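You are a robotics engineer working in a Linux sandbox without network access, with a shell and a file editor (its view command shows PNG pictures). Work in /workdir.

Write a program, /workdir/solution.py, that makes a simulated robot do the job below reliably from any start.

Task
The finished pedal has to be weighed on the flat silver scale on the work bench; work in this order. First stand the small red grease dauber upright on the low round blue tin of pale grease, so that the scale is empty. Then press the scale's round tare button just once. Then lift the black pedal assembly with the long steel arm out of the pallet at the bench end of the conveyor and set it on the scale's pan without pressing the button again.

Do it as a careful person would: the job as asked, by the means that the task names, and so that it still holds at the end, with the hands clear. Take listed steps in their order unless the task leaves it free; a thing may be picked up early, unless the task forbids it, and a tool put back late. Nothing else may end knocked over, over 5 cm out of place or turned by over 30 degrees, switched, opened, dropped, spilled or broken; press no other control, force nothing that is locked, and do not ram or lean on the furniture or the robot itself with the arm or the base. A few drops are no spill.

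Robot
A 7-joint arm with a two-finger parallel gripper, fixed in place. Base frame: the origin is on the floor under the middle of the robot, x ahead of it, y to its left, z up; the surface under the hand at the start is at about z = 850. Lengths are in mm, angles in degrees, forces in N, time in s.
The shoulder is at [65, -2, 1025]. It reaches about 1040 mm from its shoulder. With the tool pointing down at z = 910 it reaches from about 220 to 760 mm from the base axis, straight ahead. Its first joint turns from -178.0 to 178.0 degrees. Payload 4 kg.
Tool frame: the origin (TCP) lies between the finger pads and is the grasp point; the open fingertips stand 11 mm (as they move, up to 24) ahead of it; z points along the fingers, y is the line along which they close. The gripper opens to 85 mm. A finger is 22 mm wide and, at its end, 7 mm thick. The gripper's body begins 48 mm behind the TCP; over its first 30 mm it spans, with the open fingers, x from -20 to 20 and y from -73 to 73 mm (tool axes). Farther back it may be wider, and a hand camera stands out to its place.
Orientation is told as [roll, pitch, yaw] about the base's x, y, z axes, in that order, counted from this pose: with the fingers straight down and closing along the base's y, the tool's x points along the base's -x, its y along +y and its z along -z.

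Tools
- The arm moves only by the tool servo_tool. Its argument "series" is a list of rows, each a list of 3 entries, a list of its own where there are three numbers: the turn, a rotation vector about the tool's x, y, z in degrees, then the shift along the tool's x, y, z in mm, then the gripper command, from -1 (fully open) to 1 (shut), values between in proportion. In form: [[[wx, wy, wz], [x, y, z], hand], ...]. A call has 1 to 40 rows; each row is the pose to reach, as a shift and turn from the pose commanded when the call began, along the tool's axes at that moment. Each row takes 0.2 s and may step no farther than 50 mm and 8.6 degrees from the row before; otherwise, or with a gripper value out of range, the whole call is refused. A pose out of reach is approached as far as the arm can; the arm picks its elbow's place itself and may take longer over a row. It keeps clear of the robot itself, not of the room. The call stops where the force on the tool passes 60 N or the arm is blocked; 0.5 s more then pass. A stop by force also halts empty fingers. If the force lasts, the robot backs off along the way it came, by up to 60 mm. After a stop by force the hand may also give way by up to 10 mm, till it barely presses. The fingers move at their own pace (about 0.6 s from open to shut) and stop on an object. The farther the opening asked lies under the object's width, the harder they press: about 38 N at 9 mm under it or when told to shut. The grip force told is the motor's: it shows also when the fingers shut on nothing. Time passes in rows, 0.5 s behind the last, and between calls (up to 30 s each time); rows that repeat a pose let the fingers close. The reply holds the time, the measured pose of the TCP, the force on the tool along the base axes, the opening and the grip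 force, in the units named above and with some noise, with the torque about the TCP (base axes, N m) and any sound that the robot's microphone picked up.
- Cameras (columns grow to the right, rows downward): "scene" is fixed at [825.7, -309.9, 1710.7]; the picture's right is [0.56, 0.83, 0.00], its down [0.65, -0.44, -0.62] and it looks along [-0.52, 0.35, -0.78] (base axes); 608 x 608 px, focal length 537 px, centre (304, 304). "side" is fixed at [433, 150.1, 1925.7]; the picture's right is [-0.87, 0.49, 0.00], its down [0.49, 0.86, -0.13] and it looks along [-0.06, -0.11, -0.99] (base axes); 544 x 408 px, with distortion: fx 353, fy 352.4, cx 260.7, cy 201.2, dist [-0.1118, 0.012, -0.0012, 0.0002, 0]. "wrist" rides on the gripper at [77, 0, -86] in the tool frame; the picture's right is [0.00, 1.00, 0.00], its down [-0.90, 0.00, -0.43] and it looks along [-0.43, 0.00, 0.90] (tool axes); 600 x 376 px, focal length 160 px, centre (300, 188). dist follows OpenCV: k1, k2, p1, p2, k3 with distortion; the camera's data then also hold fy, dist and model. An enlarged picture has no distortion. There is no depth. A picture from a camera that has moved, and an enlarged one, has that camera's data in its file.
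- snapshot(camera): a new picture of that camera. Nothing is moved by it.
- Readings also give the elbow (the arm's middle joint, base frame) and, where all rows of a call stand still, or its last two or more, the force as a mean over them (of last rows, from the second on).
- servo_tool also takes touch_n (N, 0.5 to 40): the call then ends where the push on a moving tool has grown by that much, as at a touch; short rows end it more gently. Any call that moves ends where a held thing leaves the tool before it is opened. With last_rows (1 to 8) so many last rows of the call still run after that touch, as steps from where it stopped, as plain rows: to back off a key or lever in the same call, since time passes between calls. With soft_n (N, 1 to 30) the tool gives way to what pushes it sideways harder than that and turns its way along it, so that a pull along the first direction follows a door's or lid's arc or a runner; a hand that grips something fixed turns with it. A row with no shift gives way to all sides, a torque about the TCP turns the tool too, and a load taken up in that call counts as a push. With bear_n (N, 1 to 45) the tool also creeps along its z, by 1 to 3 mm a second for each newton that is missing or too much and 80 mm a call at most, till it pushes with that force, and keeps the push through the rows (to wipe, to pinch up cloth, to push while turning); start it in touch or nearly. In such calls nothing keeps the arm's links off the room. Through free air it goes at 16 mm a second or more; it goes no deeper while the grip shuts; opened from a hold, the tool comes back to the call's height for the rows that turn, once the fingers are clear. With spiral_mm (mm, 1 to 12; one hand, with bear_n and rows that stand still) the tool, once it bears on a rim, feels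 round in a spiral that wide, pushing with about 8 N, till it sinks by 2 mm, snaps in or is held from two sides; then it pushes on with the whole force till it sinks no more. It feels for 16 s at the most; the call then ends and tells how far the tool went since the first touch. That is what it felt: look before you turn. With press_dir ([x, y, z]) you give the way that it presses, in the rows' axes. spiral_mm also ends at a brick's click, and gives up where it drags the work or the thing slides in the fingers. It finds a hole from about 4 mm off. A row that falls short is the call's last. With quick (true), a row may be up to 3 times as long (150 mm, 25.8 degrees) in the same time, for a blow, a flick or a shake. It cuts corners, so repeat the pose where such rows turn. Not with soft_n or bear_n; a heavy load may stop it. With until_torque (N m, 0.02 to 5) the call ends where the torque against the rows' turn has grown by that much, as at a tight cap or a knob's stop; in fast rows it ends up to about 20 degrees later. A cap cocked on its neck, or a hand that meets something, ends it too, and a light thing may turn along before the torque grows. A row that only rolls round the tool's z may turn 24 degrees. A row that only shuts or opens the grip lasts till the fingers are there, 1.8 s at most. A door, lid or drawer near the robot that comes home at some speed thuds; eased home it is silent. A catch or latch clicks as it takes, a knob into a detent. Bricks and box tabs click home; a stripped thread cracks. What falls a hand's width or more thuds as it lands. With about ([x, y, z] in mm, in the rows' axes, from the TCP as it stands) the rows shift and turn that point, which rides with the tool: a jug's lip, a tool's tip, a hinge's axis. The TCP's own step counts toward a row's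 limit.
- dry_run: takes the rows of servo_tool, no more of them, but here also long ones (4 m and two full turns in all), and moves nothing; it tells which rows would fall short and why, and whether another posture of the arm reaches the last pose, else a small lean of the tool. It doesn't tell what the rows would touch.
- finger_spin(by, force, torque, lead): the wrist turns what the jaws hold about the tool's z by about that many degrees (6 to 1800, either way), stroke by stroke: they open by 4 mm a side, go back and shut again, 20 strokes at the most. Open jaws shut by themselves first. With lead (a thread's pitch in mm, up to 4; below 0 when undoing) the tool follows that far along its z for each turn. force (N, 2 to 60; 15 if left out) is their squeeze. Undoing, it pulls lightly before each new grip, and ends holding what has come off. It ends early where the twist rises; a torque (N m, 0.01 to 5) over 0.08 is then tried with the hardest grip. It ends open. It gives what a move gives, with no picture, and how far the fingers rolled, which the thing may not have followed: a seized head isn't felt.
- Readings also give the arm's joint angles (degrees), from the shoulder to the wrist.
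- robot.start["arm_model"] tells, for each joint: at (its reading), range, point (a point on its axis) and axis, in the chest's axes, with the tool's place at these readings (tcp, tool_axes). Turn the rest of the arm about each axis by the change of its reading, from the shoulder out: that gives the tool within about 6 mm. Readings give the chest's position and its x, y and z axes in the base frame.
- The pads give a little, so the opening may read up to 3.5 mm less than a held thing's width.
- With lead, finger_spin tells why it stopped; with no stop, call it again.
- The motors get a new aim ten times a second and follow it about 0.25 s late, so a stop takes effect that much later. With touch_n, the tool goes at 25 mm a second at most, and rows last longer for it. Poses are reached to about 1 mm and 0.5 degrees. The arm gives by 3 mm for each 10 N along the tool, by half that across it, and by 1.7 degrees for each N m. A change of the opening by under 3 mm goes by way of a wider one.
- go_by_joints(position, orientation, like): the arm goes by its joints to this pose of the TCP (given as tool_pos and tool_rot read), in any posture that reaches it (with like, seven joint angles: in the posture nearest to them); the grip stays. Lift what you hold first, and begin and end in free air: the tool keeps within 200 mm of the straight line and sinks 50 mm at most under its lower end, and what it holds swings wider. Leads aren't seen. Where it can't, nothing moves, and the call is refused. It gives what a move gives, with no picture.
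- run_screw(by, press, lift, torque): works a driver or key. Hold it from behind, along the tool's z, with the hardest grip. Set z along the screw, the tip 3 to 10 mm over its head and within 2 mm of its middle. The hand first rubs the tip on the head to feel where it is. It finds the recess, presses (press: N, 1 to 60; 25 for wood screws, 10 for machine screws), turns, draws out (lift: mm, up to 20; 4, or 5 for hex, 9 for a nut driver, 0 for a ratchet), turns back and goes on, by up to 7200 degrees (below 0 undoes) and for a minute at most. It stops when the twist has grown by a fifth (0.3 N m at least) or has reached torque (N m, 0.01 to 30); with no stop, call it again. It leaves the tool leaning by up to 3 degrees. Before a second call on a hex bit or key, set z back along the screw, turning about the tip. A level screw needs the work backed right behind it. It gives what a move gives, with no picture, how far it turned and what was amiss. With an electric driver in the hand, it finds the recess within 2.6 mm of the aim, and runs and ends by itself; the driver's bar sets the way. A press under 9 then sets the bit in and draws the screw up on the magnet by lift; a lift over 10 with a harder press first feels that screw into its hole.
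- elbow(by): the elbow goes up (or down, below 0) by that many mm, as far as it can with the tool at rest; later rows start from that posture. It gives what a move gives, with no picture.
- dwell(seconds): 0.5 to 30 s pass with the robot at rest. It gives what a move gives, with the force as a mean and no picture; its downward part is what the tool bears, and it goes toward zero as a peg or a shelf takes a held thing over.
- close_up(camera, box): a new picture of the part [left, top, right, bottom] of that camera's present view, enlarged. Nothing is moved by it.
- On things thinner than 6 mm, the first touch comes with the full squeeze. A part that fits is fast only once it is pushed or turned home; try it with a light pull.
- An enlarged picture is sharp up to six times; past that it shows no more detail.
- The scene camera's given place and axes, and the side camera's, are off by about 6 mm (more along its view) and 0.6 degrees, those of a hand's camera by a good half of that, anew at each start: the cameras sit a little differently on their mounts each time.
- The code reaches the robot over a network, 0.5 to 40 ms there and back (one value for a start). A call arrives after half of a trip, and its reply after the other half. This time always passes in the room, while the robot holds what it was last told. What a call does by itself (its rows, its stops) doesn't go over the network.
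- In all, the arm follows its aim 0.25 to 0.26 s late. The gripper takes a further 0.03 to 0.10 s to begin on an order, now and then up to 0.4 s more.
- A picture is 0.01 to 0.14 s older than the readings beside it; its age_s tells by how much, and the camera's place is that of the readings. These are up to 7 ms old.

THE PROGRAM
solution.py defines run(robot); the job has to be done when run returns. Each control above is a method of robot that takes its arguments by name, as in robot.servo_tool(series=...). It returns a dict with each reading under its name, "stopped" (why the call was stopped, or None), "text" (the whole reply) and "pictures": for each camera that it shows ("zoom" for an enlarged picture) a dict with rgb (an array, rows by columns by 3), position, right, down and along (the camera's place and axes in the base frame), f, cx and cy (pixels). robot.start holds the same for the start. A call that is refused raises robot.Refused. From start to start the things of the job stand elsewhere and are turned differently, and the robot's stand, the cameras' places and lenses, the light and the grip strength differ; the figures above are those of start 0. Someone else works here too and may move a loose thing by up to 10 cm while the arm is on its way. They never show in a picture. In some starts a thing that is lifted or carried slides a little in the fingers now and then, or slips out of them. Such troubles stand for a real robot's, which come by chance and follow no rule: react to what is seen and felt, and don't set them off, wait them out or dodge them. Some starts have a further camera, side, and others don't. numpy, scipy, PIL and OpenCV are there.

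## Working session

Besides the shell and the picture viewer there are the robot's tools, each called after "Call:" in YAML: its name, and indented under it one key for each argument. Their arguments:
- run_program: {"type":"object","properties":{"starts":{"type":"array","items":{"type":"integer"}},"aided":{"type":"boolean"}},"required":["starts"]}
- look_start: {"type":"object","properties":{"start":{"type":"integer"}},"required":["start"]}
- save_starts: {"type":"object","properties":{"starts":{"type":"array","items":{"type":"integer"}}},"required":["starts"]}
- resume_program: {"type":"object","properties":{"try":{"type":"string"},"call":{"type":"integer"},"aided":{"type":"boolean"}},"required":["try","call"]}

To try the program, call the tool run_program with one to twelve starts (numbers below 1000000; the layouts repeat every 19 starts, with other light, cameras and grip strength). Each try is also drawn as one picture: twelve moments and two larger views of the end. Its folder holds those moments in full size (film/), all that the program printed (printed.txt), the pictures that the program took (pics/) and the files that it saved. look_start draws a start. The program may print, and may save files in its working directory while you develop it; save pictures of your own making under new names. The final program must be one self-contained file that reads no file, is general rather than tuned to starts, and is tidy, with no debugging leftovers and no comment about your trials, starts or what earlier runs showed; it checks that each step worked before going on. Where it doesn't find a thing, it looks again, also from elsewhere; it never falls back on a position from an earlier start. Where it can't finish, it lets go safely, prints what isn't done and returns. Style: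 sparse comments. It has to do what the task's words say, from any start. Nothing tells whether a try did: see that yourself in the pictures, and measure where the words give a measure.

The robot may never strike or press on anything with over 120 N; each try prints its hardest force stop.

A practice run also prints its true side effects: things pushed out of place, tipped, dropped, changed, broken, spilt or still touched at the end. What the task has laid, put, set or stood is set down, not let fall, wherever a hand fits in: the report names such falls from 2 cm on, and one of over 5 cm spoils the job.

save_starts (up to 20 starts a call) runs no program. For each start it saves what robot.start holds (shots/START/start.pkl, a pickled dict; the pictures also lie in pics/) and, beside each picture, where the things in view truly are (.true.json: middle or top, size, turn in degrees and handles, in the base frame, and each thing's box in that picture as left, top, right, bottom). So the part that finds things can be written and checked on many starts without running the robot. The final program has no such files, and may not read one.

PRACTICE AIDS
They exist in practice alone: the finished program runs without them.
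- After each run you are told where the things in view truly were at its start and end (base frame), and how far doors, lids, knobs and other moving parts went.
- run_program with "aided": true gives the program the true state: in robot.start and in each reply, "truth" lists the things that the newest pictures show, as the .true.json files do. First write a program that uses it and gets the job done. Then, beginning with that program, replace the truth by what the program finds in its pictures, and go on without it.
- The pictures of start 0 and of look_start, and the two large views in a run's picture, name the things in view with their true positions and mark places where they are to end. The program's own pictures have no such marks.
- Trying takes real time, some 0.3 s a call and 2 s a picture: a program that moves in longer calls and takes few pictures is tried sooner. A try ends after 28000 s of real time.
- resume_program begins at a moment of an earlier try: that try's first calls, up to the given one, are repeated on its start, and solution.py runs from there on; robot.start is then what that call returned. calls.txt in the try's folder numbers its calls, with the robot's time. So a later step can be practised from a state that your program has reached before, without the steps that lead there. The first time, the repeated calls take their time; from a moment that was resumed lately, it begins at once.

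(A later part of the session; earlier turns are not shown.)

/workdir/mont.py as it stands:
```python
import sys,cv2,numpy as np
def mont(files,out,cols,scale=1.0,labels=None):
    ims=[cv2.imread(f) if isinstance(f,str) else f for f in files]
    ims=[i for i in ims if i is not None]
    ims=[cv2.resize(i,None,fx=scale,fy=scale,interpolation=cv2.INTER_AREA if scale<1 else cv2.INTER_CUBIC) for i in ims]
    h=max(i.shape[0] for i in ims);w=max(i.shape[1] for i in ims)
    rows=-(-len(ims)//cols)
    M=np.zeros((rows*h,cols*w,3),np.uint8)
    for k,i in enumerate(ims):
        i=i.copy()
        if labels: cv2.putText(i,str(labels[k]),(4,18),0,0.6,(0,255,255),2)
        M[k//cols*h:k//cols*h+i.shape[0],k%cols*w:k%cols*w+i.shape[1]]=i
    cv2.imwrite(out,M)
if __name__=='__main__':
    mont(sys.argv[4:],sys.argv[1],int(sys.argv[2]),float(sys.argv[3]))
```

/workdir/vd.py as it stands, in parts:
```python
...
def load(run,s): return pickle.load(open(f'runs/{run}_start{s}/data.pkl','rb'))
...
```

```bash
cd /workdir && cat final.py
```

```text
"""Stand the grease dauber on its tin, tare the scale, then set the pedal assembly on the pan."""
import itertools
from collections import namedtuple

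import cv2
import numpy as np
from scipy.ndimage import maximum_filter
from scipy.optimize import minimize
from scipy.spatial.transform import Rotation

UP = np.array([0.0, 0.0, 1.0])
DOWN = np.diag([-1.0, 1.0, -1.0])
SHOULDER = np.array([60.0, 0.0, 1025.0])
WRIST_TO_TCP, REACH, LOADED_RADIUS = 310, 695, 646
BENCH_Z, PAN_Z, BUTTON_Z, TIN_Z, NEST_Z = 850.0, 868.0, 871.0, 874.0, 897.0
BENCH_MIDDLE, PALLET_MIDDLE = np.array([420.0, 500.0, BENCH_Z]), np.array([570.0, -120.0, NEST_Z])

# Places to look from: TCP, yaw, tilt.
BENCH_VIEWS = [((340, 450, 1150), 10, 0), ((480, 450, 1120), 10, 14), ((330, 620, 1080), 35, 16),
               ((280, 380, 1100), 20, 0), ((430, 540, 1030), 25, 6), ((560, 380, 1040), 5, 8)]
PEDAL_VIEWS = [((540, -100, 1170), -90, -25), ((520, -170, 1150), -90, -25), ((500, 0, 1190), -90, -25),
               ((480, -60, 1170), -50, -10), ((520, 230, 1170), -90, -25), ((470, 470, 1150), -90, -25)]

Pose = namedtuple("Pose", "at axes")
Release = namedtuple("Release", "touch deepest opening")
DAUBER_RELEASE, PEDAL_RELEASE = Release(3, BENCH_Z + 20, 56), Release(10, BENCH_Z + 80, 17)


class Unfinished(Exception):
    pass


# Geometry

def gap(a, b):
    return np.linalg.norm((a - b)[:2])


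def heading(v):
    return np.degrees(np.arctan2(v[1], v[0]))


def turned(yaw, pitch=0.0):
    return Rotation.from_euler("ZY", [yaw, pitch], degrees=True).as_matrix()


def tool(yaw, tilt):
    """Tool axes; a positive tilt leans the fingers away from the camera's side, toward the yaw."""
    return turned(yaw, -tilt) @ DOWN


def outward(at, tilt):
    return tool(heading(at - SHOULDER) - 30, tilt)


def stretch(at, axes):
    return np.linalg.norm(at - WRIST_TO_TCP * axes[:, 2] - SHOULDER)


def tilt_for(*points):
    return next((t for t in range(0, 40, 2) if all(stretch(p, outward(p, t)) < REACH for p in points)), 40)


def within_reach(at, axes, way=None):
    way = (SHOULDER - at) * [1, 1, 0] if way is None else way * np.sign(way @ (SHOULDER - at))
    options = [at + way / np.linalg.norm(way) * k for k in range(0, 200, 5)]
    return next((p for p in options if stretch(p, axes) < REACH), options[-1])


def box(x0, x1, y0, y1, z0, z1):
    return np.array(list(itertools.product((x0, x1), (y0, y1), (z0, z1))), float)


def circle(radius, z=0.0):
    return np.array([[radius * np.cos(a), radius * np.sin(a), z] for a in np.radians(range(0, 360, 10))])


def placed(solids, pose):
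    return [solid @ pose.axes.T + pose.at for solid in solids]


def mirrored(solids):
    return solids + [solid * [1, -1, 1] for solid in solids]


# Shapes as convex solids. The pedal's y runs along its steel arm; the scale's origin is its button.

DAUBER_HANDLE = [np.vstack([circle(8, 12), circle(10.7, 16), circle(10.7, 67), circle(8, 70)])]
DAUBER_FOOT = [np.vstack([circle(18, 0), circle(18, 12)])]
PEDAL_BODY = [box(-76, 55, -7, 90, 0, 8), box(-64, 51, -98, 100, 0, 7), box(40, 75, -97, -20, 0, 9),
              box(-26, -8, -89, 48, 0, 83), box(-26, 44, -75, -46, 0, 114), box(10, 50, -3, 47, 0, 98),
              box(20, 49, -50, 72, 0, 80)]
PEDAL_PAD = [box(-155, -105, 245, 293, 120, 125)]
PEDAL_HALF_BASE, PEDAL_WEIGHT_AT = np.array([76, 100]), np.array([-19, 54, 0])
PEDAL_GRIP, PEDAL_TILT = np.array([-7, 52, 93]), -25
PAN_MIDDLE, PAN_HALF = np.array([55, -104, PAN_Z - BUTTON_Z]), np.array([73, 70])
OPEN_PADS = mirrored([np.vstack([box(-10.5, 10.5, 43, 50.5, -27, 7), box(-6.5, 6.5, 43, 50.5, -27, 11)])])
AROUND_TIPS = mirrored([box(-25, 25, 25, 52, 3, 31)])


def gripper_solids(opening):
    half, tip = opening / 2, 24 - 13 * (opening / 85) ** 2
    return mirrored([box(-13, 14, half - 2, half + 14, tip - 40, tip + 2),
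                     box(-16, 14, half - 1, half + 34, tip - 60, tip - 34),
                     box(-20, 20, half / 2, half + 42, -90, tip - 48), box(-30, 24, 0, 38, -100, -56)])


# Pictures

def ramp(values, low, high):
    return np.clip((values - low) / (high - low), 0, 1).astype(np.float32)


class View:
    """A picture of the wrist camera; free is 1 where the gripper doesn't hide the room."""

    def __init__(self, picture, hand, opening, offset, tint):
        self.rgb = (picture["rgb"] / (255 * tint)).astype(np.float32)
        self.hue, self.sat, self.val = cv2.split(cv2.cvtColor(self.rgb, cv2.COLOR_RGB2HSV))
        self.eye = np.array(picture["position"], float) + hand.axes @ offset
        self.axes = np.array([picture["right"], picture["down"], picture["along"]], float)
        self.focal = picture["f"]
        self.centre = np.array([picture["cx"], picture["cy"]]) - 0.5
        self.free = 1 - self.draw(placed(gripper_solids(opening), hand)).astype(np.float32)

    def pixels(self, points):
        local = (points - self.eye) @ self.axes.T
        return self.centre + self.focal * local[..., :2] / np.maximum(local[..., 2:], 1.0)

    def point(self, pixel, z):
        ray = np.append((pixel - self.centre) / self.focal, 1) @ self.axes
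        return self.eye + ray * (z - self.eye[2]) / min(ray[2], -1e-3)

    def pixels_per_mm(self, at):
        return self.focal / max((at - self.eye) @ self.axes[2], 1.0)

    def draw(self, solids):
        mask = np.zeros(self.val.shape, np.uint8)
        for solid in solids:
            corners = np.round(np.clip(self.pixels(solid), -1e4, 1e4) * 16).astype(np.int32)
            cv2.fillConvexPoly(mask, cv2.convexHull(corners), 1, shift=4)
        return mask

    def sample(self, image, points):
        uv = np.clip(self.pixels(points), -1e4, 1e4).astype(np.float32)
        return cv2.remap(image, uv[..., 0], uv[..., 1], cv2.INTER_LINEAR)

    def colour(self, hue, spread, sat):
        off = np.abs((self.hue - hue + 180) % 360 - 180)
        return ramp(off, spread + 3, spread - 3) * ramp(self.sat, sat - 0.1, sat + 0.1) * ramp(self.val, 0.06, 0.12)

    def red(self):
        return self.colour(0, 14, 0.36)

    def dark(self):
        light = np.percentile(self.val[self.free > 0], 75)
        return ramp(self.val, 0.65 * light, 0.4 * light)

    def cast(self):
        grey = np.median(self.rgb[(self.free > 0) & (self.sat < 0.4) & (self.dark() == 0)], axis=0)
        return grey / grey.mean()


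def grid(centre, z, half, step):
    ticks = step * np.arange(-np.ceil(half / step), np.ceil(half / step) + 1)
    return np.stack(np.broadcast_arrays(centre[0] + ticks[None, :], centre[1] + ticks[:, None], z), -1)


def ring(inner, outer, step):
    radius = np.linalg.norm(grid((0, 0), 0, outer, step), axis=-1)
    return ramp(radius, inner - step / 2, inner + step / 2) * ramp(radius, outer + step / 2, outer - step / 2)


def local_mean(image, valid, kernel):
    """Mean of the visible part under the kernel, and how large that part is."""
    total, seen = [cv2.filter2D(layer, -1, kernel / kernel.sum(), borderType=cv2.BORDER_CONSTANT)
                   for layer in (image * valid, valid)]
    return total / np.maximum(seen, 0.02), seen


def peaks(score, least, size, count):
    found = np.argwhere((score >= least) & (score == maximum_filter(score, size)))
    return sorted(map(tuple, found), key=lambda index: -score[index])[:count]


def fit(evidence, valid, outline, start, steps):
    """How well the mask outline(q) can be made to cover the evidence (0 to 1), and that q."""
    weight = (1 - 2 * evidence) * valid

    def cost(q):
        mask = outline(q)
        return cv2.mean(weight, mask)[0] * cv2.countNonZero(mask)

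    q, steps = np.array(start, float), np.array(steps, float)
    for size in (1, -0.5):
        simplex = np.vstack([np.zeros(len(q)), size * np.eye(len(q))])
        q = q + steps * minimize(lambda s: cost(q + s * steps), simplex[0], method="Nelder-Mead",
                                 options=dict(initial_simplex=simplex, xatol=0.03, fatol=np.inf)).x
    mask = outline(q)
    margin = 2 * int(np.sqrt(mask.sum()) / 12) + 3
    around = cv2.dilate(mask, np.ones((margin, margin))) * valid
    return (evidence * mask * valid).sum() / max((np.maximum(evidence, mask) * around).sum(), 1), q


def best(scored):
    return max(scored, key=lambda entry: entry[0], default=(0, None))


# The arm

class Arm:
    def __init__(self, robot):
        self.robot, self.opening = robot, 85
        self.camera_offset, self.camera_tint = np.zeros(3), np.ones(3)
        self.note(robot.start)

    def note(self, reply):
        self.at = np.array(reply["tool_pos"], float)
        self.axes = Rotation.from_euler("xyz", reply["tool_rot"], degrees=True).as_matrix() @ DOWN
        self.force = np.array(reply.get("mean force", reply["force"]))
        self.torque = np.array(reply["wrist_torque"])
        self.width, self.text = reply["grip_width"], reply["text"]
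        return not reply["stopped"]

    def holding(self):
        return self.opening == 0 and self.width > 6

    def shift(self, by=(0, 0, 0), turn=(0, 0, 0), step=40, hold=1, opening=None, **options):
        """Move by a shift and a rotation vector in base axes; False if the move was stopped."""
        self.opening = self.opening if opening is None else opening
        by, turn = self.axes.T @ by, self.axes.T @ turn
        rows = int(np.clip(np.ceil(max(np.linalg.norm(by) / step, np.linalg.norm(turn) / 7.5)), 1, 40 - hold))
        shares = np.minimum(np.arange(1, rows + hold + 1) / rows, 1)
        series = [[(turn * s).tolist(), (by * s).tolist(), 1 - 2 * self.opening / 85] for s in shares]
        return self.note(self.robot.servo_tool(series=series, **options))

    def go(self, at, axes=None, **options):
        turn = np.zeros(3) if axes is None else Rotation.from_matrix(axes @ self.axes.T).as_rotvec(degrees=True)
        return self.shift(at - self.at, turn, **options)

    def rise(self, z):
        above = np.array([*self.at[:2], max(z, self.at[2])])
        self.go(within_reach(above, self.axes), opening=0 if self.holding() else 85, hold=3)

    def travel(self, at, axes):
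        """Cross at a safe height and by the joints, so that the arm arrives untwisted."""
        self.rise(1140)
        high = within_reach(np.array([*at[:2], max(at[2], 1140)]), axes)
        azimuth = heading(high - SHOULDER)
        roll = (heading(axes[:, 1]) - 90 - azimuth) % 360 - 180
        orientation = Rotation.from_matrix(axes @ DOWN).as_euler("xyz", degrees=True)
        try:
            self.note(self.robot.go_by_joints(position=high.tolist(), orientation=orientation.tolist(),
                                              like=[azimuth, 25, 0, 60, 0, 95, roll]))
        except self.robot.Refused:
            self.go(high, axes)
        if np.linalg.norm(at - self.at) > 5:
            self.go(at, axes)

    def let_go(self, release):
        """Lower what is held until the same touch comes twice, then open and draw the fingers clear."""
        for _ in range(6):
            before = self.at[2]
            if self.holding():
                self.shift(UP * min(release.deepest - before, -4), step=2.5, touch_n=release.touch)
            if before - self.at[2] < 5:
                break
        self.shift(opening=max(self.opening, release.opening), hold=2)
        self.shift(65 * UP, step=15)

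    def view(self, reply):
        picture, = reply["pictures"].values()
        return View(picture, Pose(self.at, self.axes), self.width, self.camera_offset, self.camera_tint)

    def look(self):
        return self.view(self.robot.snapshot(camera="wrist"))

    def zoom(self, view, at, half):
        size = np.array(view.val.shape[::-1])
        part = size * np.clip(2 * half * view.pixels_per_mm(at) / size[1], 1 / 6, 1)
        corner = np.clip(view.pixels(at) - part / 2, 0, size - part)
        return self.view(self.robot.close_up(camera="wrist", box=[int(v) for v in (*corner, *(corner + part))]))


def calibrate(arm):
    """Take the camera's colour cast from the bench, and its true place from the open fingertips."""
    for at, yaw, tilt in BENCH_VIEWS[:3]:
        arm.travel(np.array(at, float), tool(yaw, tilt))
        view = arm.look()
        arm.camera_tint = arm.camera_tint * view.cast()
        close = arm.zoom(view, arm.at + 5 * arm.axes[:, 2], 42)
        pads = lambda q: close.draw(placed(OPEN_PADS, Pose(arm.at - arm.axes @ q, arm.axes)))
        around = close.draw(placed(AROUND_TIPS, Pose(arm.at, arm.axes)))
        overlap, offset = fit(close.dark(), around, pads, [0, 0, 0], [2, 2, 2])
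        if overlap > 0.86:
            arm.camera_offset = offset
            return


def search(arm, name, see, near, vantages):
    """Look from here, then from one vantage point after another."""
    found = see(arm, near)
    for at, yaw, tilt in vantages:
        if found is None:
            arm.travel(np.array(at, float), tool(yaw, tilt))
            found = see(arm, near)
    if found is None:
        raise Unfinished(f"the {name} wasn't found")
    return found


def on_bench(at):
    return np.all(np.abs(at - BENCH_MIDDLE)[:2] < [340, 320])


# Finding the dauber

def upright(pose):
    return pose.axes[2, 2] > 0.9


def dauber_pose(q, z):
    """Standing at (x, y), or lying with its handle there and turned by a third value."""
    if len(q) == 2:
        return Pose(np.array([*q, z]), np.eye(3))
    axes = turned(q[2], 97)
    return Pose(np.array([*q[:2], z + 14]) - 42 * axes[:, 2], axes)


def red_spots(view):
    """Red things of about the dauber's size that are in full view."""
    _, labels, stats, centres = cv2.connectedComponentsWithStats((view.red() > 0.5).astype(np.uint8))
    cut_off = labels[cv2.erode(view.free, np.ones((3, 3)), borderValue=0) == 0]
    for label, area in enumerate(stats[:, cv2.CC_STAT_AREA]):
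        if label and area >= 12 and label not in cut_off:
            at = view.point(centres[label], PAN_Z + 30)
            if on_bench(at) and 200 < area / view.pixels_per_mm(at) ** 2 < 4000:
                yield at


def fit_dauber(view, spot, supports):
    red, pixel = view.red(), view.pixels(spot)

    def handle(pose):
        foot_in_front = (view.eye - pose.at) @ pose.axes[:, 2] < 12
        return view.draw(placed(DAUBER_HANDLE, pose)) & ~view.draw(placed(DAUBER_FOOT, pose) * int(foot_in_front))

    def attempt(z, start):
        overlap, q = fit(red, view.free, lambda q: handle(dauber_pose(q, z)), start, [3, 3, 20][:len(start)])
        return overlap, dauber_pose(q, z)

    def beige_foot(pose):
        foot = view.draw(placed(DAUBER_FOOT, pose)) * (red < 0.1) > 0
        return foot.any() and np.median((view.rgb[foot, 0] - view.rgb[foot, 2]) / (view.val[foot] + 0.05)) > 0.03

    standing = best(attempt(z, view.point(pixel, z + 42)[:2]) for z in supports)
    if standing[0] > 0.9:
        return standing
    lying = [attempt(z, [*view.point(pixel, z + 14)[:2], yaw]) for z in supports for yaw in range(0, 360, 60)]
    return best([standing] + [(overlap - 0.15 + 0.12 * beige_foot(pose), pose) for overlap, pose in lying])
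< truncated lines 362-377 >
... the share of its rim that shows as one."""
    step = max(1, half / 200)
    points = grid(near, TIN_Z, half, step)
    grease, clear = view.colour(42, 24, 0.18), view.free * (1 - view.red())
    flat, valid = view.sample(grease, points), view.sample(clear, points)
    inside, _ = local_mean(flat, valid, ring(22, 39, step))
    outside, seen = local_mean(flat, valid, ring(41, 52, step))
    for index in peaks((inside - outside) * (seen > 0.3), 0.4, 15, 8):
        circles = points[index] + np.array([circle(34), circle(47)])
        shown, (inner, outer) = view.sample(clear, circles).min(0), view.sample(grease, circles)
        if on_bench(points[index]):
            yield 0.5 + np.mean((inner * (1 - outer) - 0.5) * shown), points[index]


def see_tin(arm, near):
    view = arm.look()
    rim, at = best(grease_discs(view, near, 350))
    if rim > 0.6:
        rim, at = best(grease_discs(arm.zoom(view, at, 70), at, 60))
    return at if rim > 0.69 else None


def dark_discs(view, near, half):
    """Dark discs of the button's size, each with its contrast all round."""
    step = max(0.75, half / 200)
    points = grid(near, BUTTON_Z, half, step)
    light = np.log(view.val + 0.02)
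    flat, valid = view.sample(light, points), view.sample(view.free, points)
    inside, seen = local_mean(flat, valid, ring(4, 8.5, step))
    outside, _ = local_mean(flat, valid, ring(9.5, 14, step))
    for index in peaks((outside - inside) * (seen > 0.8), 0.1, 9, 40):
        inner, outer = view.sample(light, points[index] + np.array([circle(7), circle(12)]))
        yield np.percentile(outer - inner, 15), points[index]


def display_beside(view, button):
    """How clearly a greenish display lies beside the button, and at which yaw."""
    patch = grid((0, 0), 0, 36, 2).reshape(-1, 3)
    edge = np.maximum(np.abs(patch[:, 0]) - 30, np.abs(patch[:, 1]) - 12)
    patch, inner = patch[edge < 6.5] + [55, 0, PAN_Z - BUTTON_Z], edge[edge < 6.5] < 0.5
    fan = button + np.array([patch @ turned(yaw).T for yaw in range(360)])
    green = view.sample((view.rgb @ np.float32([-0.5, 1, -0.5])) / (view.val + 0.05), fan)
    shown = view.sample(view.free * ramp(view.sat, 0.45, 0.35), fan)
    display, border = [(green * shown)[:, part].sum(1) / (shown[:, part].sum(1) + 1) for part in (inner, ~inner)]
    contrast = (display - border) * ramp(shown.mean(1), 0.3, 0.6)
    return contrast.max(), contrast.argmax()


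def see_scale(arm, near):
    view = arm.look()
    spots = [(darkness * display_beside(view, at)[0], at) for darkness, at in dark_discs(view, near, 280)
             if darkness > 0.05 and on_bench(at)]
    for _, spot in sorted(spots, key=lambda entry: -entry[0])[:3]:
        close = arm.zoom(view, spot, 95)
        darkness, button = best(dark_discs(close, spot, 20))
        if darkness > 0.2:
            contrast, yaw = display_beside(close, button)
            if contrast > 0.018:
                return Pose(button, turned(yaw))
    return None


def follow_scale(arm, scale):
    """The scale as it stands now, with the pedal hiding much of it."""
    darkness, button = best(dark_discs(arm.zoom(arm.look(), scale.at, 60), scale.at, 20))
    if darkness > 0.2 and gap(button, scale.at) < 8:
        return scale
    return see_scale(arm, scale.at) or scale


# Finding the pedal

def dark_oblongs(view, near, half):
    """Rough (x, y, yaw) of dark patches shaped like the pedal's base."""
    points = grid(near, NEST_Z + 15, half + 130, 5)
    dark, valid = view.sample(view.dark(), points), view.sample(view.free, points)
    yaws, scores = range(0, 180, 15), []
    for yaw in yaws:
        local = np.abs(grid((0, 0), 0, 180, 5) @ turned(yaw))
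        edge = np.maximum(local[..., 0] - 68, local[..., 1] - 100)
        inside, seen = local_mean(dark, valid, np.float32(edge < 0))
        sides = [local_mean(dark, valid, np.float32((edge > 10) & (edge < 40) & (side > 0)))[0]
                 for side in np.multiply.outer([1, -1], (grid((0, 0), 0, 180, 5) @ turned(yaw))[..., 0])]
        scores.append((inside - np.maximum(*sides)) * ramp(seen, 0.3, 0.6))
    scores = np.array(scores)
    for row, column in peaks(scores.max(0), 0.25, 15, 3):
        yield np.array([*points[row, column, :2], yaws[scores[:, row, column].argmax()]])


def see_pedal(arm, near):
    """The upright pedal by its black outline; the foot pad tells its front from its back."""
    view = arm.look()
    dark, valid = view.dark(), view.free * (1 - view.colour(228, 15, 0.5))

    def attempt(z, start):
        pose = lambda q: Pose(np.array([*q[:2], z]), turned(q[2]))
        overlap, q = fit(dark, valid, lambda q: view.draw(placed(PEDAL_BODY, pose(q))), start, [8, 8, 5])
        pad = cv2.mean(dark * valid, view.draw(placed(PEDAL_PAD, pose(q))))[0]
        return overlap * (pad > 0.3), pose(q)

    for guess in dark_oblongs(view, near, 250):
        supports = [PAN_Z, BENCH_Z] if on_bench(np.append(guess[:2], 0)) else [NEST_Z, PAN_Z]
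        overlap, pose = best(attempt(z, guess + [0, 0, turn]) for z in supports for turn in (0, 180))
        if overlap > 0.68:
            return pose
    return None


# Step 1: the dauber

def dauber_grip(dauber, tin):
    """Where the hand takes the dauber, and the tool's tilt at which the dauber is then upright."""
    along = dauber.axes[:, 2]
    if upright(dauber):
        tilt = tilt_for(dauber.at + 135 * UP, tin + 120 * UP)
        return Pose(dauber.at + 55 * along, outward(dauber.at, tilt)), tilt
    at = dauber.at + 56 * along + 14 * UP
    lean = next((t for t in range(50, 20, -5) if stretch(at + 40 * UP, tool(heading(along), -t)) < REACH), 20)
    return Pose(at, tool(heading(along), -lean)), 97 - lean


def reach_for_dauber(arm, dauber, tin):
    """Bring the open fingers round the dauber, looking on the way; None if it has moved."""
    grip, _ = dauber_grip(dauber, tin)
    hover = within_reach(grip.at - 110 * grip.axes[:, 2], grip.axes)
    if upright(dauber) and np.trace(grip.axes.T @ arm.axes) > 1.5:
        arm.go(hover, grip.axes, opening=56)
    else:
        arm.travel(hover, grip.axes)
    for back in (50, 0, 0):
        seen = see_dauber(arm, dauber.at, tin)
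        if seen is None or gap(seen.at, dauber.at) > 20 or seen.axes[:, 2] @ dauber.axes[:, 2] < 0.9:
            return None
        dauber = seen
        grip, _ = dauber_grip(dauber, tin)
        target = grip.at - back * grip.axes[:, 2]
        if np.linalg.norm(target - arm.at) < 3:
            break
        if upright(dauber):
            arm.go(target, grip.axes, step=15, opening=56)
        else:
            arm.go(target, grip.axes, step=5, opening=44, touch_n=10)
    return dauber


def carry_to_tin(arm, dauber, tin):
    """Bring the held dauber upright over the tin, unless it is lost on the way."""
    _, tilt = dauber_grip(dauber, tin)
    foot = arm.axes.T @ (dauber.at - arm.at)

    def above(tin, clearance):
        options = [turned(-turn) @ outward(tin, tilt) for turn in (0, 30, 60, 90)]
        axes = next((a for a in options if stretch(tin, a) > 330), options[-1])
        return tin + clearance * UP - axes @ foot, axes

    arm.shift(UP * max(TIN_Z + 24 - dauber.at[2], 20), step=10)
    if arm.holding() and not upright(dauber):
        arm.travel(*above(tin, 24))
    for _ in range(4):
        if not arm.holding() or not arm.go(*above(tin, 24), step=20, hold=2):
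            return
        seen = see_tin(arm, tin)
        if seen is None:
            seen = search(arm, "tin", see_tin, tin, BENCH_VIEWS)
            arm.travel(*above(seen, 24))
        tin, moved = seen, gap(seen, tin)
        if moved < 6:
            return


def stand_dauber(arm):
    """Returns where the dauber stood at first, which is on the scale."""
    tin = search(arm, "tin", see_tin, BENCH_MIDDLE, BENCH_VIEWS)
    see = lambda arm, near: see_dauber(arm, near, tin)
    dauber = search(arm, "dauber", see, BENCH_MIDDLE, BENCH_VIEWS)
    origin = dauber.at
    for _ in range(8):
        taken = reach_for_dauber(arm, dauber, tin)
        if taken is not None:
            arm.shift(opening=0, hold=3)
            if arm.holding():
                carry_to_tin(arm, taken, tin)
        arm.let_go(DAUBER_RELEASE)
        tin = search(arm, "tin", see_tin, tin, BENCH_VIEWS)
        dauber = search(arm, "dauber", see, arm.at, BENCH_VIEWS)
        if upright(dauber) and gap(dauber.at, tin) < 22:
            return origin
    raise Unfinished("the dauber couldn't be stood on the tin")


# Step 2: the tare button

def press_tare(arm, near):
    """Returns the scale's pose. The button is pressed anew only if it didn't click."""
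    hover = np.array([*near[:2], 1010])
    arm.go(hover, outward(hover, tilt_for(hover)), opening=85)
    scale = search(arm, "scale", see_scale, near, BENCH_VIEWS)
    for _ in range(5):
        tilt = tilt_for(scale.at + 60 * UP)
        axes = outward(scale.at, tilt)
        lowest_tip = axes @ [min(0.8 * tilt, 8), 0, 23]
        arm.go(within_reach(scale.at + 90 * UP - lowest_tip, axes), axes, opening=85)
        expected, scale = scale, search(arm, "scale", see_scale, scale.at, BENCH_VIEWS)
        if gap(scale.at, expected.at) > 10 or gap(arm.at, scale.at) > 70:
            continue
        arm.go(scale.at + 35 * UP - lowest_tip, axes, step=20, opening=0, hold=2)
        arm.go(scale.at + 12 * UP - lowest_tip, axes, step=10)
        arm.shift(-22 * UP, step=1.5, touch_n=10)
        heard = arm.text
        arm.shift(70 * UP, step=20)
        if "click" in heard + arm.text:
            return scale
    raise Unfinished("the tare button didn't click")


# Step 3: the pedal

def pedal_tool(axes):
    return axes @ tool(-90, PEDAL_TILT)


def grasp_pedal(arm, pedal):
    """Pinch the steel arm's edge to centre the hand on it, then slide down to grip above the centre of weight."""
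    axes = pedal_tool(pedal.axes)
    entry = pedal.at + pedal.axes @ (PEDAL_GRIP + [0, 14, 20])
    arm.go(entry + 40 * UP, axes, step=25, opening=36, hold=2)
    unloaded = arm.force
    if not arm.go(entry, axes, step=5, touch_n=8):
        return None
    arm.shift(opening=0, hold=7, soft_n=1)
    if not 9 < arm.width < 17:
        return None
    side, axes = pedal.axes[:, 0], arm.axes
    grip = pedal.at + pedal.axes @ PEDAL_GRIP
    grip += side * (side @ (arm.at - grip))
    arm.shift(opening=16, hold=2)
    arm.go(grip, axes, step=3, touch_n=10)
    arm.shift(opening=0, hold=7, soft_n=1)
    return unloaded if 9 < arm.width < 17 and np.linalg.norm(arm.at - grip) < 10 else None


def draw_off_pins(arm, pedal, unloaded):
    """Take the weight and rise in small steps, yielding sideways so that the nest's pins don't bind."""
    low = arm.at[2]
    arm.shift(pedal.axes @ [0.5, 0, 7], pedal.axes @ [0, 0.9, 0], step=2, hold=3)
    for _ in range(20):
        if not arm.holding() or arm.at[2] - low > 17:
            return arm.holding()
        force, torque = pedal.axes.T @ (arm.force - unloaded), pedal.axes.T @ arm.torque
        give = pedal.axes @ (force * [0.4, 0.3, 0])
        if force[2] > -17.5:
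            arm.shift(give + 4 * UP, step=2.5, hold=2)
        else:
            twist = [0, np.clip(3 * (torque[1] + 0.17), -0.7, 0.7), 1.7 * torque[2]]
            arm.shift(give - 2 * UP, pedal.axes @ twist, hold=3)
    return False


def pan_margins(pedal, scale):
    """How far the pedal's middle and weight lie inside the pan, and its base clear of the button."""
    inside = min(np.min(PAN_HALF - np.abs(scale.axes.T @ (point - scale.at) - PAN_MIDDLE)[:2])
                 for point in (pedal.at, pedal.at + pedal.axes @ PEDAL_WEIGHT_AT))
    return inside, np.max(np.abs(pedal.axes.T @ (scale.at - pedal.at))[:2] - PEDAL_HALF_BASE) - 9


def place_on_pan(pedal, scale):
    """The most central place that spares the button and where the shoulder can still bear the load."""
    quarters = round(heading(scale.axes.T @ pedal.axes[:, 0]) / 90)
    axes = scale.axes @ turned(90 * quarters)
    pan = scale.at + scale.axes @ PAN_MIDDLE
    load = axes @ PEDAL_GRIP - WRIST_TO_TCP / 2 * pedal_tool(axes)[:, 2]

    def cost(at):
        inside, clear = pan_margins(Pose(at, axes), scale)
        strain = gap(at + load, SHOULDER) - LOADED_RADIUS
        return gap(at, pan) + 10 * sum(max(fault, 0) for fault in (20 - inside, 16 - clear, strain))

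    return Pose(min(grid(pan, PAN_Z, 51, 3).reshape(-1, 3), key=cost), axes)


def carry_to_pan(arm, pedal, scale, held):
    """Lift the pedal over the pallet's posts and bring it low over the pan, unless it is lost on the way."""
    def above(place, clearance):
        return place.at + place.axes @ held.at + clearance * UP, place.axes @ held.axes

    place = place_on_pan(pedal, scale)
    hover, axes = above(place, 105)
    legs = [above(pedal, 70)]
    if gap(pedal.at, place.at) > 200:
        high = within_reach(*above(pedal, NEST_Z + 150 - pedal.at[2]), way=pedal.axes[:, 0])
        past = np.array([*(hover + 150 * (high - hover) / gap(high, hover))[:2], high[2]])
        legs += [(high, legs[0][1]), (within_reach(past, axes), axes)]
    for at, leg_axes in legs + [(hover, axes)]:
        if not (arm.go(at, leg_axes, step=28) and arm.holding()):
            return
    seen = follow_scale(arm, scale)
    if seen is not scale:
        place = place_on_pan(pedal, seen)
        arm.go(*above(place, 105), step=20)
    arm.go(*above(place, 36), step=20)


def weigh_pedal(arm, scale):
    arm.travel(np.array(PEDAL_VIEWS[0][0], float), tool(*PEDAL_VIEWS[0][1:]))
    pedal = search(arm, "pedal", see_pedal, PALLET_MIDDLE, PEDAL_VIEWS[1:])
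    for _ in range(6):
        axes = pedal_tool(pedal.axes)
        arm.go(within_reach(pedal.at + pedal.axes @ [-7, 45, 220], axes), axes)
        seen = see_pedal(arm, pedal.at)
        if seen is not None and gap(seen.at, pedal.at) < 40:
            pedal = seen
            unloaded = grasp_pedal(arm, pedal)
            held = Pose(pedal.axes.T @ (arm.at - pedal.at), pedal.axes.T @ arm.axes)
            if unloaded is not None and draw_off_pins(arm, pedal, unloaded):
                carry_to_pan(arm, pedal, scale, held)
            arm.let_go(PEDAL_RELEASE)
        arm.rise(1110)
        pedal = search(arm, "pedal", see_pedal, arm.at, PEDAL_VIEWS)
        if on_bench(pedal.at):
            scale = follow_scale(arm, scale)
            inside, clear = pan_margins(pedal, scale)
            if inside > 5 and clear > 0:
                return
    raise Unfinished("the pedal couldn't be set on the pan")


def run(robot):
    arm = Arm(robot)
    to_do = ["stand the dauber on the tin", "press the tare button", "set the pedal on the pan"]
    try:
        calibrate(arm)
        near_scale = stand_dauber(arm)
        to_do.pop(0)
        scale = press_tare(arm, near_scale)
        to_do.pop(0)
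        weigh_pedal(arm, scale)
    except (Unfinished, robot.Refused) as trouble:
        print(f"Not done: {', '.join(to_do)} ({trouble}).")
        arm.let_go(PEDAL_RELEASE if len(to_do) == 1 else DAUBER_RELEASE)
```

```bash
cd /workdir && cat harness.py && cat rs.py && cat dev.py && ls
```

```text
import pickle, sys, time
np.set_printoptions(precision=1, suppress=True, linewidth=220)
_run = run
def run(robot):
    L = open('log.txt', 'w', buffering=1); data = []; K = {'r': robot.start}; G = globals()
    names = dict(see_dauber='grease dauber', see_tin='grease tin', see_scale='parts scale tare button', see_pedal='pedal assembly')
    def who():
        f = sys._getframe(2); s = []
        while f:
            if f.f_code.co_name not in ('shift', 'go', 'call', 'run', '<lambda>', '<module>', 'w', 'look', 'zoom', 'view'): s.append(f.f_code.co_name)
            if f.f_code.co_name == 'run': break
            f = f.f_back
        return '<'.join(s[:2])
    class Proxy:
        start = robot.start; Refused = robot.Refused
        def __getattr__(self, name):
            def call(**kw):
                if 'SABOTAGE' in G: kw = G['SABOTAGE'](robot, name, who(), kw) or kw
                r = getattr(robot, name)(**kw)
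                T = {t['name']: t for t in r.get('truth') or []}
                for n in names.values():
                    if n in T: K[n] = T[n]
                if name in ('snapshot', 'close_up'):
                    data.append(dict(name=who(), pic=list(r['pictures'].values())[0], truth=r.get('truth'), p=np.array(K['r']['tool_pos']), w=K['r']['grip_width'],
                                     R=Rotation.from_euler('xyz', K['r']['tool_rot'], degrees=True).as_matrix() @ DOWN))
                else:
                    K['r'] = r
                    odd = [l[:48] for l in r['text'].split('\n') if l.startswith(('heard', 'stopped', 'out of'))]
                    rel = [(np.array(T[n]['centre']) - r['tool_pos'], T[n].get('tilt')) for n in ('grease dauber', 'pedal assembly') if n in T and 6 < r['grip_width'] < 26 and np.linalg.norm(np.array(T[n]['centre']) - r['tool_pos']) < 120]
                    print(who(), r['t'], np.array(r['tool_pos']), np.array(r.get('mean force', r['force'])), r['wrist_torque'], r['grip_width'], odd or '', *('REL %s %s' % x for x in rel), file=L)
                return r
            return call
    def wrap(n):
        f = G[n]
        def w(*a):
            t0 = time.process_time(); r = f(*a); t = K.get(names[n])
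            at = None if r is None else r.at if isinstance(r, Pose) else r
            print('   ', n, len(data), at, '' if not isinstance(r, Pose) else 'yaw %.1f up %.2f' % (heading(r.axes[:, 0]), r.axes[2, 2]),
                  'ERR %s' % (at - t['centre'])[:2] if t and at is not None else t and t['centre'], '%.1fs' % (time.process_time() - t0), file=L)
            return r
        G[n] = w
    for n in names: wrap(n)
    _best = G['best']
    def best_(s):
        r = _best(s); n = sys._getframe(1).f_code.co_name
        print('       best', n, round(float(r[0]), 2), file=L); return r
    G['best'] = best_
    _cal = G['calibrate']
    def cal(arm):
        _cal(arm); print('CAL', arm.camera_offset, arm.camera_tint * 100, file=L); data[0]['offset'] = arm.camera_offset
    G['calibrate'] = cal
    try: _run(Proxy())
    finally: pickle.dump(data, open('data.pkl', 'wb'))
import sys,glob,re
for d in sorted(glob.glob(f'runs/{sys.argv[1]}_*')):
    L=open(d+'/log.txt').read().split('\n')
    print('==',d,open(d+'/printed.txt').read().strip()[:200])
    o=[];prev=None
    for i,l in enumerate(L):
        w=l.split()
        if not w: continue
        if w[0]=='CAL': o.append(l[:l.index(']')+1])
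        elif w[0].startswith('see_'):
            sc=L[i-1].split()[-1] if 'best' in L[i-1] else ''
            m=re.search(r'ERR \[(.*?)\]',l)
            e=','.join('%.0f'%float(x) for x in m.group(1).split()) if m else 'NONE' if 'None' in l else '?'
            o.append(f"{w[0][4]}{sc}({e})")
        elif w[0]=='best' and w[1]=='follow_scale': o.append('f'+w[2])
        elif w[0]!='best':
            if re.search('left the|blocked|out of|thud|passed|crack',l): o.append('\n  !!'+l[:170]+'\n')
            m=re.search(r'REL \[(.*?)\] (\S+)',l)
            if m and w[0].startswith(('draw','carry')):
                r=[float(x) for x in m.group(1).split()]
                if prev and prev[0]==('tin' in w[0]) and max(abs(a-b) for a,b in zip(r,prev[1]))>2.5: o.append(f"[slide {w[0][:9]} t={w[1]} {[round(x) for x in r]} tilt {m.group(2)}]")
                prev=('tin' in w[0],r)
    print(' '.join(o), 'draws',sum(l.startswith('draw') for l in L))
import pickle,glob
np.set_printoptions(precision=2,suppress=True,linewidth=200)
from mont import mont
OFF=pickle.load(open('off.pkl','rb'))
def shots(pat,names):
    for f in sorted(glob.glob(f'runs/{pat}/data.pkl')):
        d=pickle.load(open(f,'rb')); x=d[0]
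        tint=View(x['pic'],Pose(x['p'],x['R']),x['w'],(0,0,0),np.ones(3)).tint()
        for x in d:
            if x['name'] in names:
                yield f.split('/')[1].replace('start',''),x['name'],View(x['pic'],Pose(x['p'],x['R']),x['w'],OFF.get(f.split('/')[1].split('start')[1],(0,0,0)),tint),{t['name']:t for t in x['truth'] or []},x
def overlay(v,*masks,g=.65):
    im=np.ascontiguousarray((255*np.clip(v.rgb,0,1)**g).astype(np.uint8)[:,:,::-1])
    for m,c in zip(masks,[(0,255,0),(0,0,255),(255,0,255),(255,255,0)]):
        cv2.drawContours(im,cv2.findContours((m>.5).astype(np.uint8),cv2.RETR_LIST,cv2.CHAIN_APPROX_NONE)[0],-1,c,1)
    return im
aided.py
aided2.py
aided3.py
avg.py
base.py
base2.py
cols.py
core.py
dev.py
exp.py
final.py
fitmodel.py
g.py
harness.py
mont.py
off.pkl
pics
rs.py
runs
shots
solution.py
start0
summ.py
t.py
tq.py
tri.py
true_off.pkl
v
vd.py
```

```bash
cd /workdir && sed -n 358,382p final.py; cat mont.py; ls runs | tail -12; grep -n "" runs/022_start36*/log.txt | sed -n 1,70p | cut -c1-200
```

```text
        return standing
    lying = [attempt(z, [*view.point(pixel, z + 14)[:2], yaw]) for z in supports for yaw in range(0, 360, 60)]
    return best([standing] + [(overlap - 0.15 + 0.12 * beige_foot(pose), pose) for overlap, pose in lying])


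def see_dauber(arm, near, tin):
    view = arm.look()
    for spot in sorted(red_spots(view), key=lambda at: gap(at, near))[:3]:
        on_tin = gap(view.point(view.pixels(spot), TIN_Z + 42), tin) < 35
        overlap, pose = fit_dauber(arm.zoom(view, spot, 60), spot, [TIN_Z] if on_tin else [PAN_Z, BENCH_Z])
        if overlap > 0.72:
            return pose
    return None


# Finding the tin and the scale

def grease_discs(view, near, half):
    """Yellowish discs of the tin's size, each with the share of its rim that shows as one."""
    step = max(1, half / 200)
    points = grid(near, TIN_Z, half, step)
    grease, clear = view.colour(42, 24, 0.18), view.free * (1 - view.red())
    flat, valid = view.sample(grease, points), view.sample(clear, points)
    inside, _ = local_mean(flat, valid, ring(22, 39, step))
    outside, seen = local_mean(flat, valid, ring(41, 52, step))
import sys,cv2,numpy as np
def mont(files,out,cols,scale=1.0,labels=None):
    ims=[cv2.imread(f) if isinstance(f,str) else f for f in files]
    ims=[i for i in ims if i is not None]
    ims=[cv2.resize(i,None,fx=scale,fy=scale,interpolation=cv2.INTER_AREA if scale<1 else cv2.INTER_CUBIC) for i in ims]
    h=max(i.shape[0] for i in ims);w=max(i.shape[1] for i in ims)
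    rows=-(-len(ims)//cols)
    M=np.zeros((rows*h,cols*w,3),np.uint8)
    for k,i in enumerate(ims):
        i=i.copy()
        if labels: cv2.putText(i,str(labels[k]),(4,18),0,0.6,(0,255,255),2)
        M[k//cols*h:k//cols*h+i.shape[0],k%cols*w:k%cols*w+i.shape[1]]=i
    cv2.imwrite(out,M)
if __name__=='__main__':
    mont(sys.argv[4:],sys.argv[1],int(sys.argv[2]),float(sys.argv[3]))
019_start35
020_start19
020_start31
021_start19
022_start14
022_start21
022_start25
022_start31
022_start33
022_start34
022_start35
022_start36
1:rise<travel 1.6 [ 448.9   67.2 1140.3] [-0.2  0.1  0.3] [0.02, -0.02, -0.01] 85.2 
2:travel<calibrate 6.5 [ 340.1  449.9 1149.8] [-0.2  0.5  0.4] [-0.04, -0.02, -0.01] 85.2 
3:CAL [-0.2 -2.9 -0.1] [103.2 102.1  94.8]
4:       best see_tin 0.95
5:       best see_tin 1.0
6:    see_tin 4 [232.8 289.2 874. ]  ERR [ 0.8 -0.8] 0.2s
7:    see_dauber 5 None  [650.0, 289.0, 903.0] 0.0s
8:rise<travel 8.4 [ 340.2  449.9 1149.8] [0.1 0.3 0. ] [-0.01, 0.01, -0.01] 85.2 
9:travel<search 9.3 [ 340.2  449.9 1149.8] [-0.5 -0.4  0.9] [0.01, 0.02, 0.04] 85.2 
10:    see_dauber 6 None  [650.0, 289.0, 903.0] 0.0s
11:rise<travel 10.7 [ 340.2  449.9 1149.8] [-0.2 -0.1  0.2] [0.02, 0.02, 0.0] 85.2 
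12:travel<search 12.1 [ 477.2  447.  1139.5] [0.4 0.  0.1] [0.01, 0.0, 0.0] 85.2 
13:travel<search 13.1 [ 480.3  450.1 1121.6] [ 0.1 -0.6 -0.3] [-0.01, -0.01, 0.02] 85.2 
14:       best fit_dauber 0.99
15:    see_dauber 8 [652.8 288.4 868. ] yaw 0.0 up 1.00 ERR [ 2.8 -0.6] 0.2s
16:reach_for_dauber<stand_dauber 15.6 [ 635.5  285.7 1031.3] [0.1 0.  0.5] [0.05, 0.05, 0.0] 56.0 
17:       best fit_dauber 0.98
18:    see_dauber 10 [650.6 288.8 868. ] yaw 0.0 up 1.00 ERR [ 0.6 -0.2] 0.2s
19:reach_for_dauber<stand_dauber 17.4 [645.4 291.1 974. ] [-0.7 -1.2 -0.2] [0.0, 0.0, -0.04] 56.3 
20:       best fit_dauber 0.98
21:    see_dauber 12 [650.5 288.5 868. ] yaw 0.0 up 1.00 ERR [ 0.5 -0.5] 0.2s
22:reach_for_dauber<stand_dauber 19.2 [650.5 287.1 921.9] [-0.2  0.5  0.3] [0.02, 0.0, 0.0] 56.3 
23:       best fit_dauber 0.85
24:       best fit_dauber 0.85
25:    see_dauber 14 [660.7 288.8 850. ] yaw 0.0 up 1.00 ERR [10.7 -0.2] 1.5s
26:reach_for_dauber<stand_dauber 21.8 [659.9 287.6 904.4] [-0.3 -1.1 -0.7] [-0.02, 0.01, 0.01] 56.1 
27:stand_dauber 23.6 [659.9 287.8 905.3] [0.3 0.2 1.5] [0.08, -0.04, -0.01] 21.8  REL [-9.9  0.2 -2.3] 0
28:carry_to_tin<stand_dauber 25.3 [660.3 289.3 952.5] [ 0.3 -0.3 -0.1] [0.01, 0.0, -0.03] 21.8  REL [-10.3   0.7  -2.5] 0
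29:carry_to_tin<stand_dauber 29.2 [366.9 285.8 953. ] [ 0.8 -0.6 -0.5] [0.03, 0.04, -0.01] 0.0 ['stopped in row 17: the held thing left the tool;']
30:let_go<stand_dauber 30.7 [367.  285.8 952.8] [ 0.3 -0.1  0. ] [-0.01, -0.01, -0.02] 55.5 
31:let_go<stand_dauber 32.5 [ 367.2  286.4 1017. ] [ 0.   0.8 -0.3] [-0.01, 0.05, -0.01] 55.5 
32:       best see_tin 0.86
33:       best see_tin 0.85
34:    see_tin 16 [231.8 290.2 874. ]  ERR [-0.2  0.2] 0.2s
35:       best fit_dauber 0.64
36:       best fit_dauber 0.95
37:    see_dauber 18 [391.  261.  869.1] yaw 29.8 up -0.12 ERR [31. 17.] 1.6s
38:rise<travel 36.4 [ 369.2  286.7 1140.4] [-0.2 -0.2  0.3] [-0.02, -0.01, 0.07] 85.2 
39:travel<reach_for_dauber 45.4 [ 269.9  191.4 1140.4] [ 0.3 -0.1  0. ] [0.03, -0.05, 0.02] 85.2 
40:travel<reach_for_dauber 47.1 [ 270.5  192.9 1054.5] [-0.4 -0.3 -0.3] [0.0, -0.05, -0.01] 85.2 ['out of reach, approached as far as the arm can: ']
41:       best fit_dauber 0.84
42:       best fit_dauber 0.96
43:    see_dauber 20 [388.8 259.9 869.1] yaw 29.7 up -0.12 ERR [28.8 15.9] 1.6s
44:reach_for_dauber<stand_dauber 49.9 [ 271.8  193.8 1051.6] [-0.1 -1.  -0.2] [0.0, -0.02, 0.02] 44.4 ['out of reach, approached as far as the arm can: ']
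45:       best fit_dauber 0.79
46:       best fit_dauber 0.96
47:    see_dauber 22 [388.7 259.8 869.1] yaw 29.7 up -0.12 ERR [28.7 15.8] 1.5s
48:reach_for_dauber<stand_dauber 52.4 [ 273.4  195.6 1049.5] [ 0.  -0.2  0.4] [-0.01, 0.02, 0.01] 44.4 ['out of reach, approached as far as the arm can: ']
49:       best fit_dauber 0.84
50:       best fit_dauber 0.96
51:    see_dauber 24 [388.7 260.1 869.1] yaw 29.8 up -0.12 ERR [28.7 16.1] 1.5s
52:reach_for_dauber<stand_dauber 55.0 [ 275.7  197.1 1047.4] [ 0.  -0.4  0.1] [0.02, 0.01, 0.02] 44.4 ['out of reach, approached as far as the arm can: ']
53:stand_dauber 56.7 [ 275.6  197.1 1047.3] [ 0.1  0.1 -0. ] [0.0, 0.03, 0.02] 0.2 
54:let_go<stand_dauber 58.5 [ 275.6  197.1 1047.3] [ 0.  -0.2 -0.1] [0.02, 0.02, -0.03] 56.0 
55:let_go<stand_dauber 60.2 [ 274.2  195.2 1112.4] [ 0.  -0.6 -0.4] [0.0, -0.03, -0.02] 56.0 
56:       best see_tin 0.0
57:    see_tin 25 None  [232.0, 290.0, 862.0] 0.2s
58:rise<travel 61.7 [ 273.6  195.7 1138.3] [-0.4 -0.5  0.6] [0.03, -0.02, 0.01] 85.5 
59:travel<search 67.8 [ 339.8  450.2 1150.3] [-0.2 -0.3 -0.1] [-0.03, -0.01, 0.02] 85.5 
60:       best see_tin 0.96
61:       best see_tin 1.0
62:    see_tin 27 [232.5 289.5 874. ]  ERR [ 0.5 -0.5] 0.2s
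63:       best fit_dauber 0.47
64:       best fit_dauber 0.95
65:    see_dauber 29 [392.3 260.4 869.1] yaw 30.1 up -0.12 ERR [32.3 16.4] 0.9s
66:rise<travel 70.4 [ 340.   450.  1150.5] [ 0.1 -0.3  0.3] [0.03, 0.02, 0.0] 85.5 
67:travel<reach_for_dauber 78.5 [ 271.6  190.4 1139.6] [-0.3 -0.3  0.1] [0.01, 0.0, -0.01] 85.5 
68:travel<reach_for_dauber 80.8 [ 270.7  190.6 1053.6] [ 0.4  0.4 -0.2] [0.0, -0.03, 0.0] 85.5 ['out of reach, approached as far as the arm can: ']
69:       best fit_dauber 0.84
70:       best fit_dauber 0.96
```

```bash
cd /workdir && cat > t.py <<'E'
exec(open('final.py').read())
import pickle
from mont import mont
np.set_printoptions(precision=2,suppress=True,linewidth=200)
d=pickle.load(open('runs/022_start36/data.pkl','rb'))
ims=[np.ascontiguousarray(d[i]['pic']['rgb'][:,:,::-1]) for i in (11,12,13,16,17,19)]
mont(ims,'v/a.png',3,1.0,[11,12,13,16,17,19])
for i in (13,17): print([t for t in d[i]['truth'] if 'daub' in t['name']])
E
python3 t.py; sed -n 1,60p runs/022_start36/calls.txt | cut -c1-160 | sed -n 28,45p
```

```text
[{'name': 'grease dauber', 'centre': [650.0, 289.0, 903.0], 'size': [36.0, 36.0, 70.0], 'yaw': 27.0, 'tilt': 0, 'foot_top_z': [868.0, 938.0]}]
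[{'name': 'grease dauber', 'centre': [360.0, 244.0, 865.0], 'size': [36.0, 36.0, 70.0], 'yaw': 144.0, 'tilt': 97, 'foot_top_z': [839.0, 891.0]}]
28 29.2 s servo_tool
29 30.7 s servo_tool
30 32.5 s servo_tool
31 32.5 s snapshot
32 32.7 s close_up
33 32.8 s snapshot
34 32.9 s close_up
35 36.4 s servo_tool
36 45.4 s go_by_joints
37 47.1 s servo_tool
38 47.2 s snapshot
39 47.2 s close_up
40 49.9 s servo_tool
41 49.9 s snapshot
42 50.0 s close_up
43 52.4 s servo_tool
44 52.5 s snapshot
45 52.5 s close_up
```

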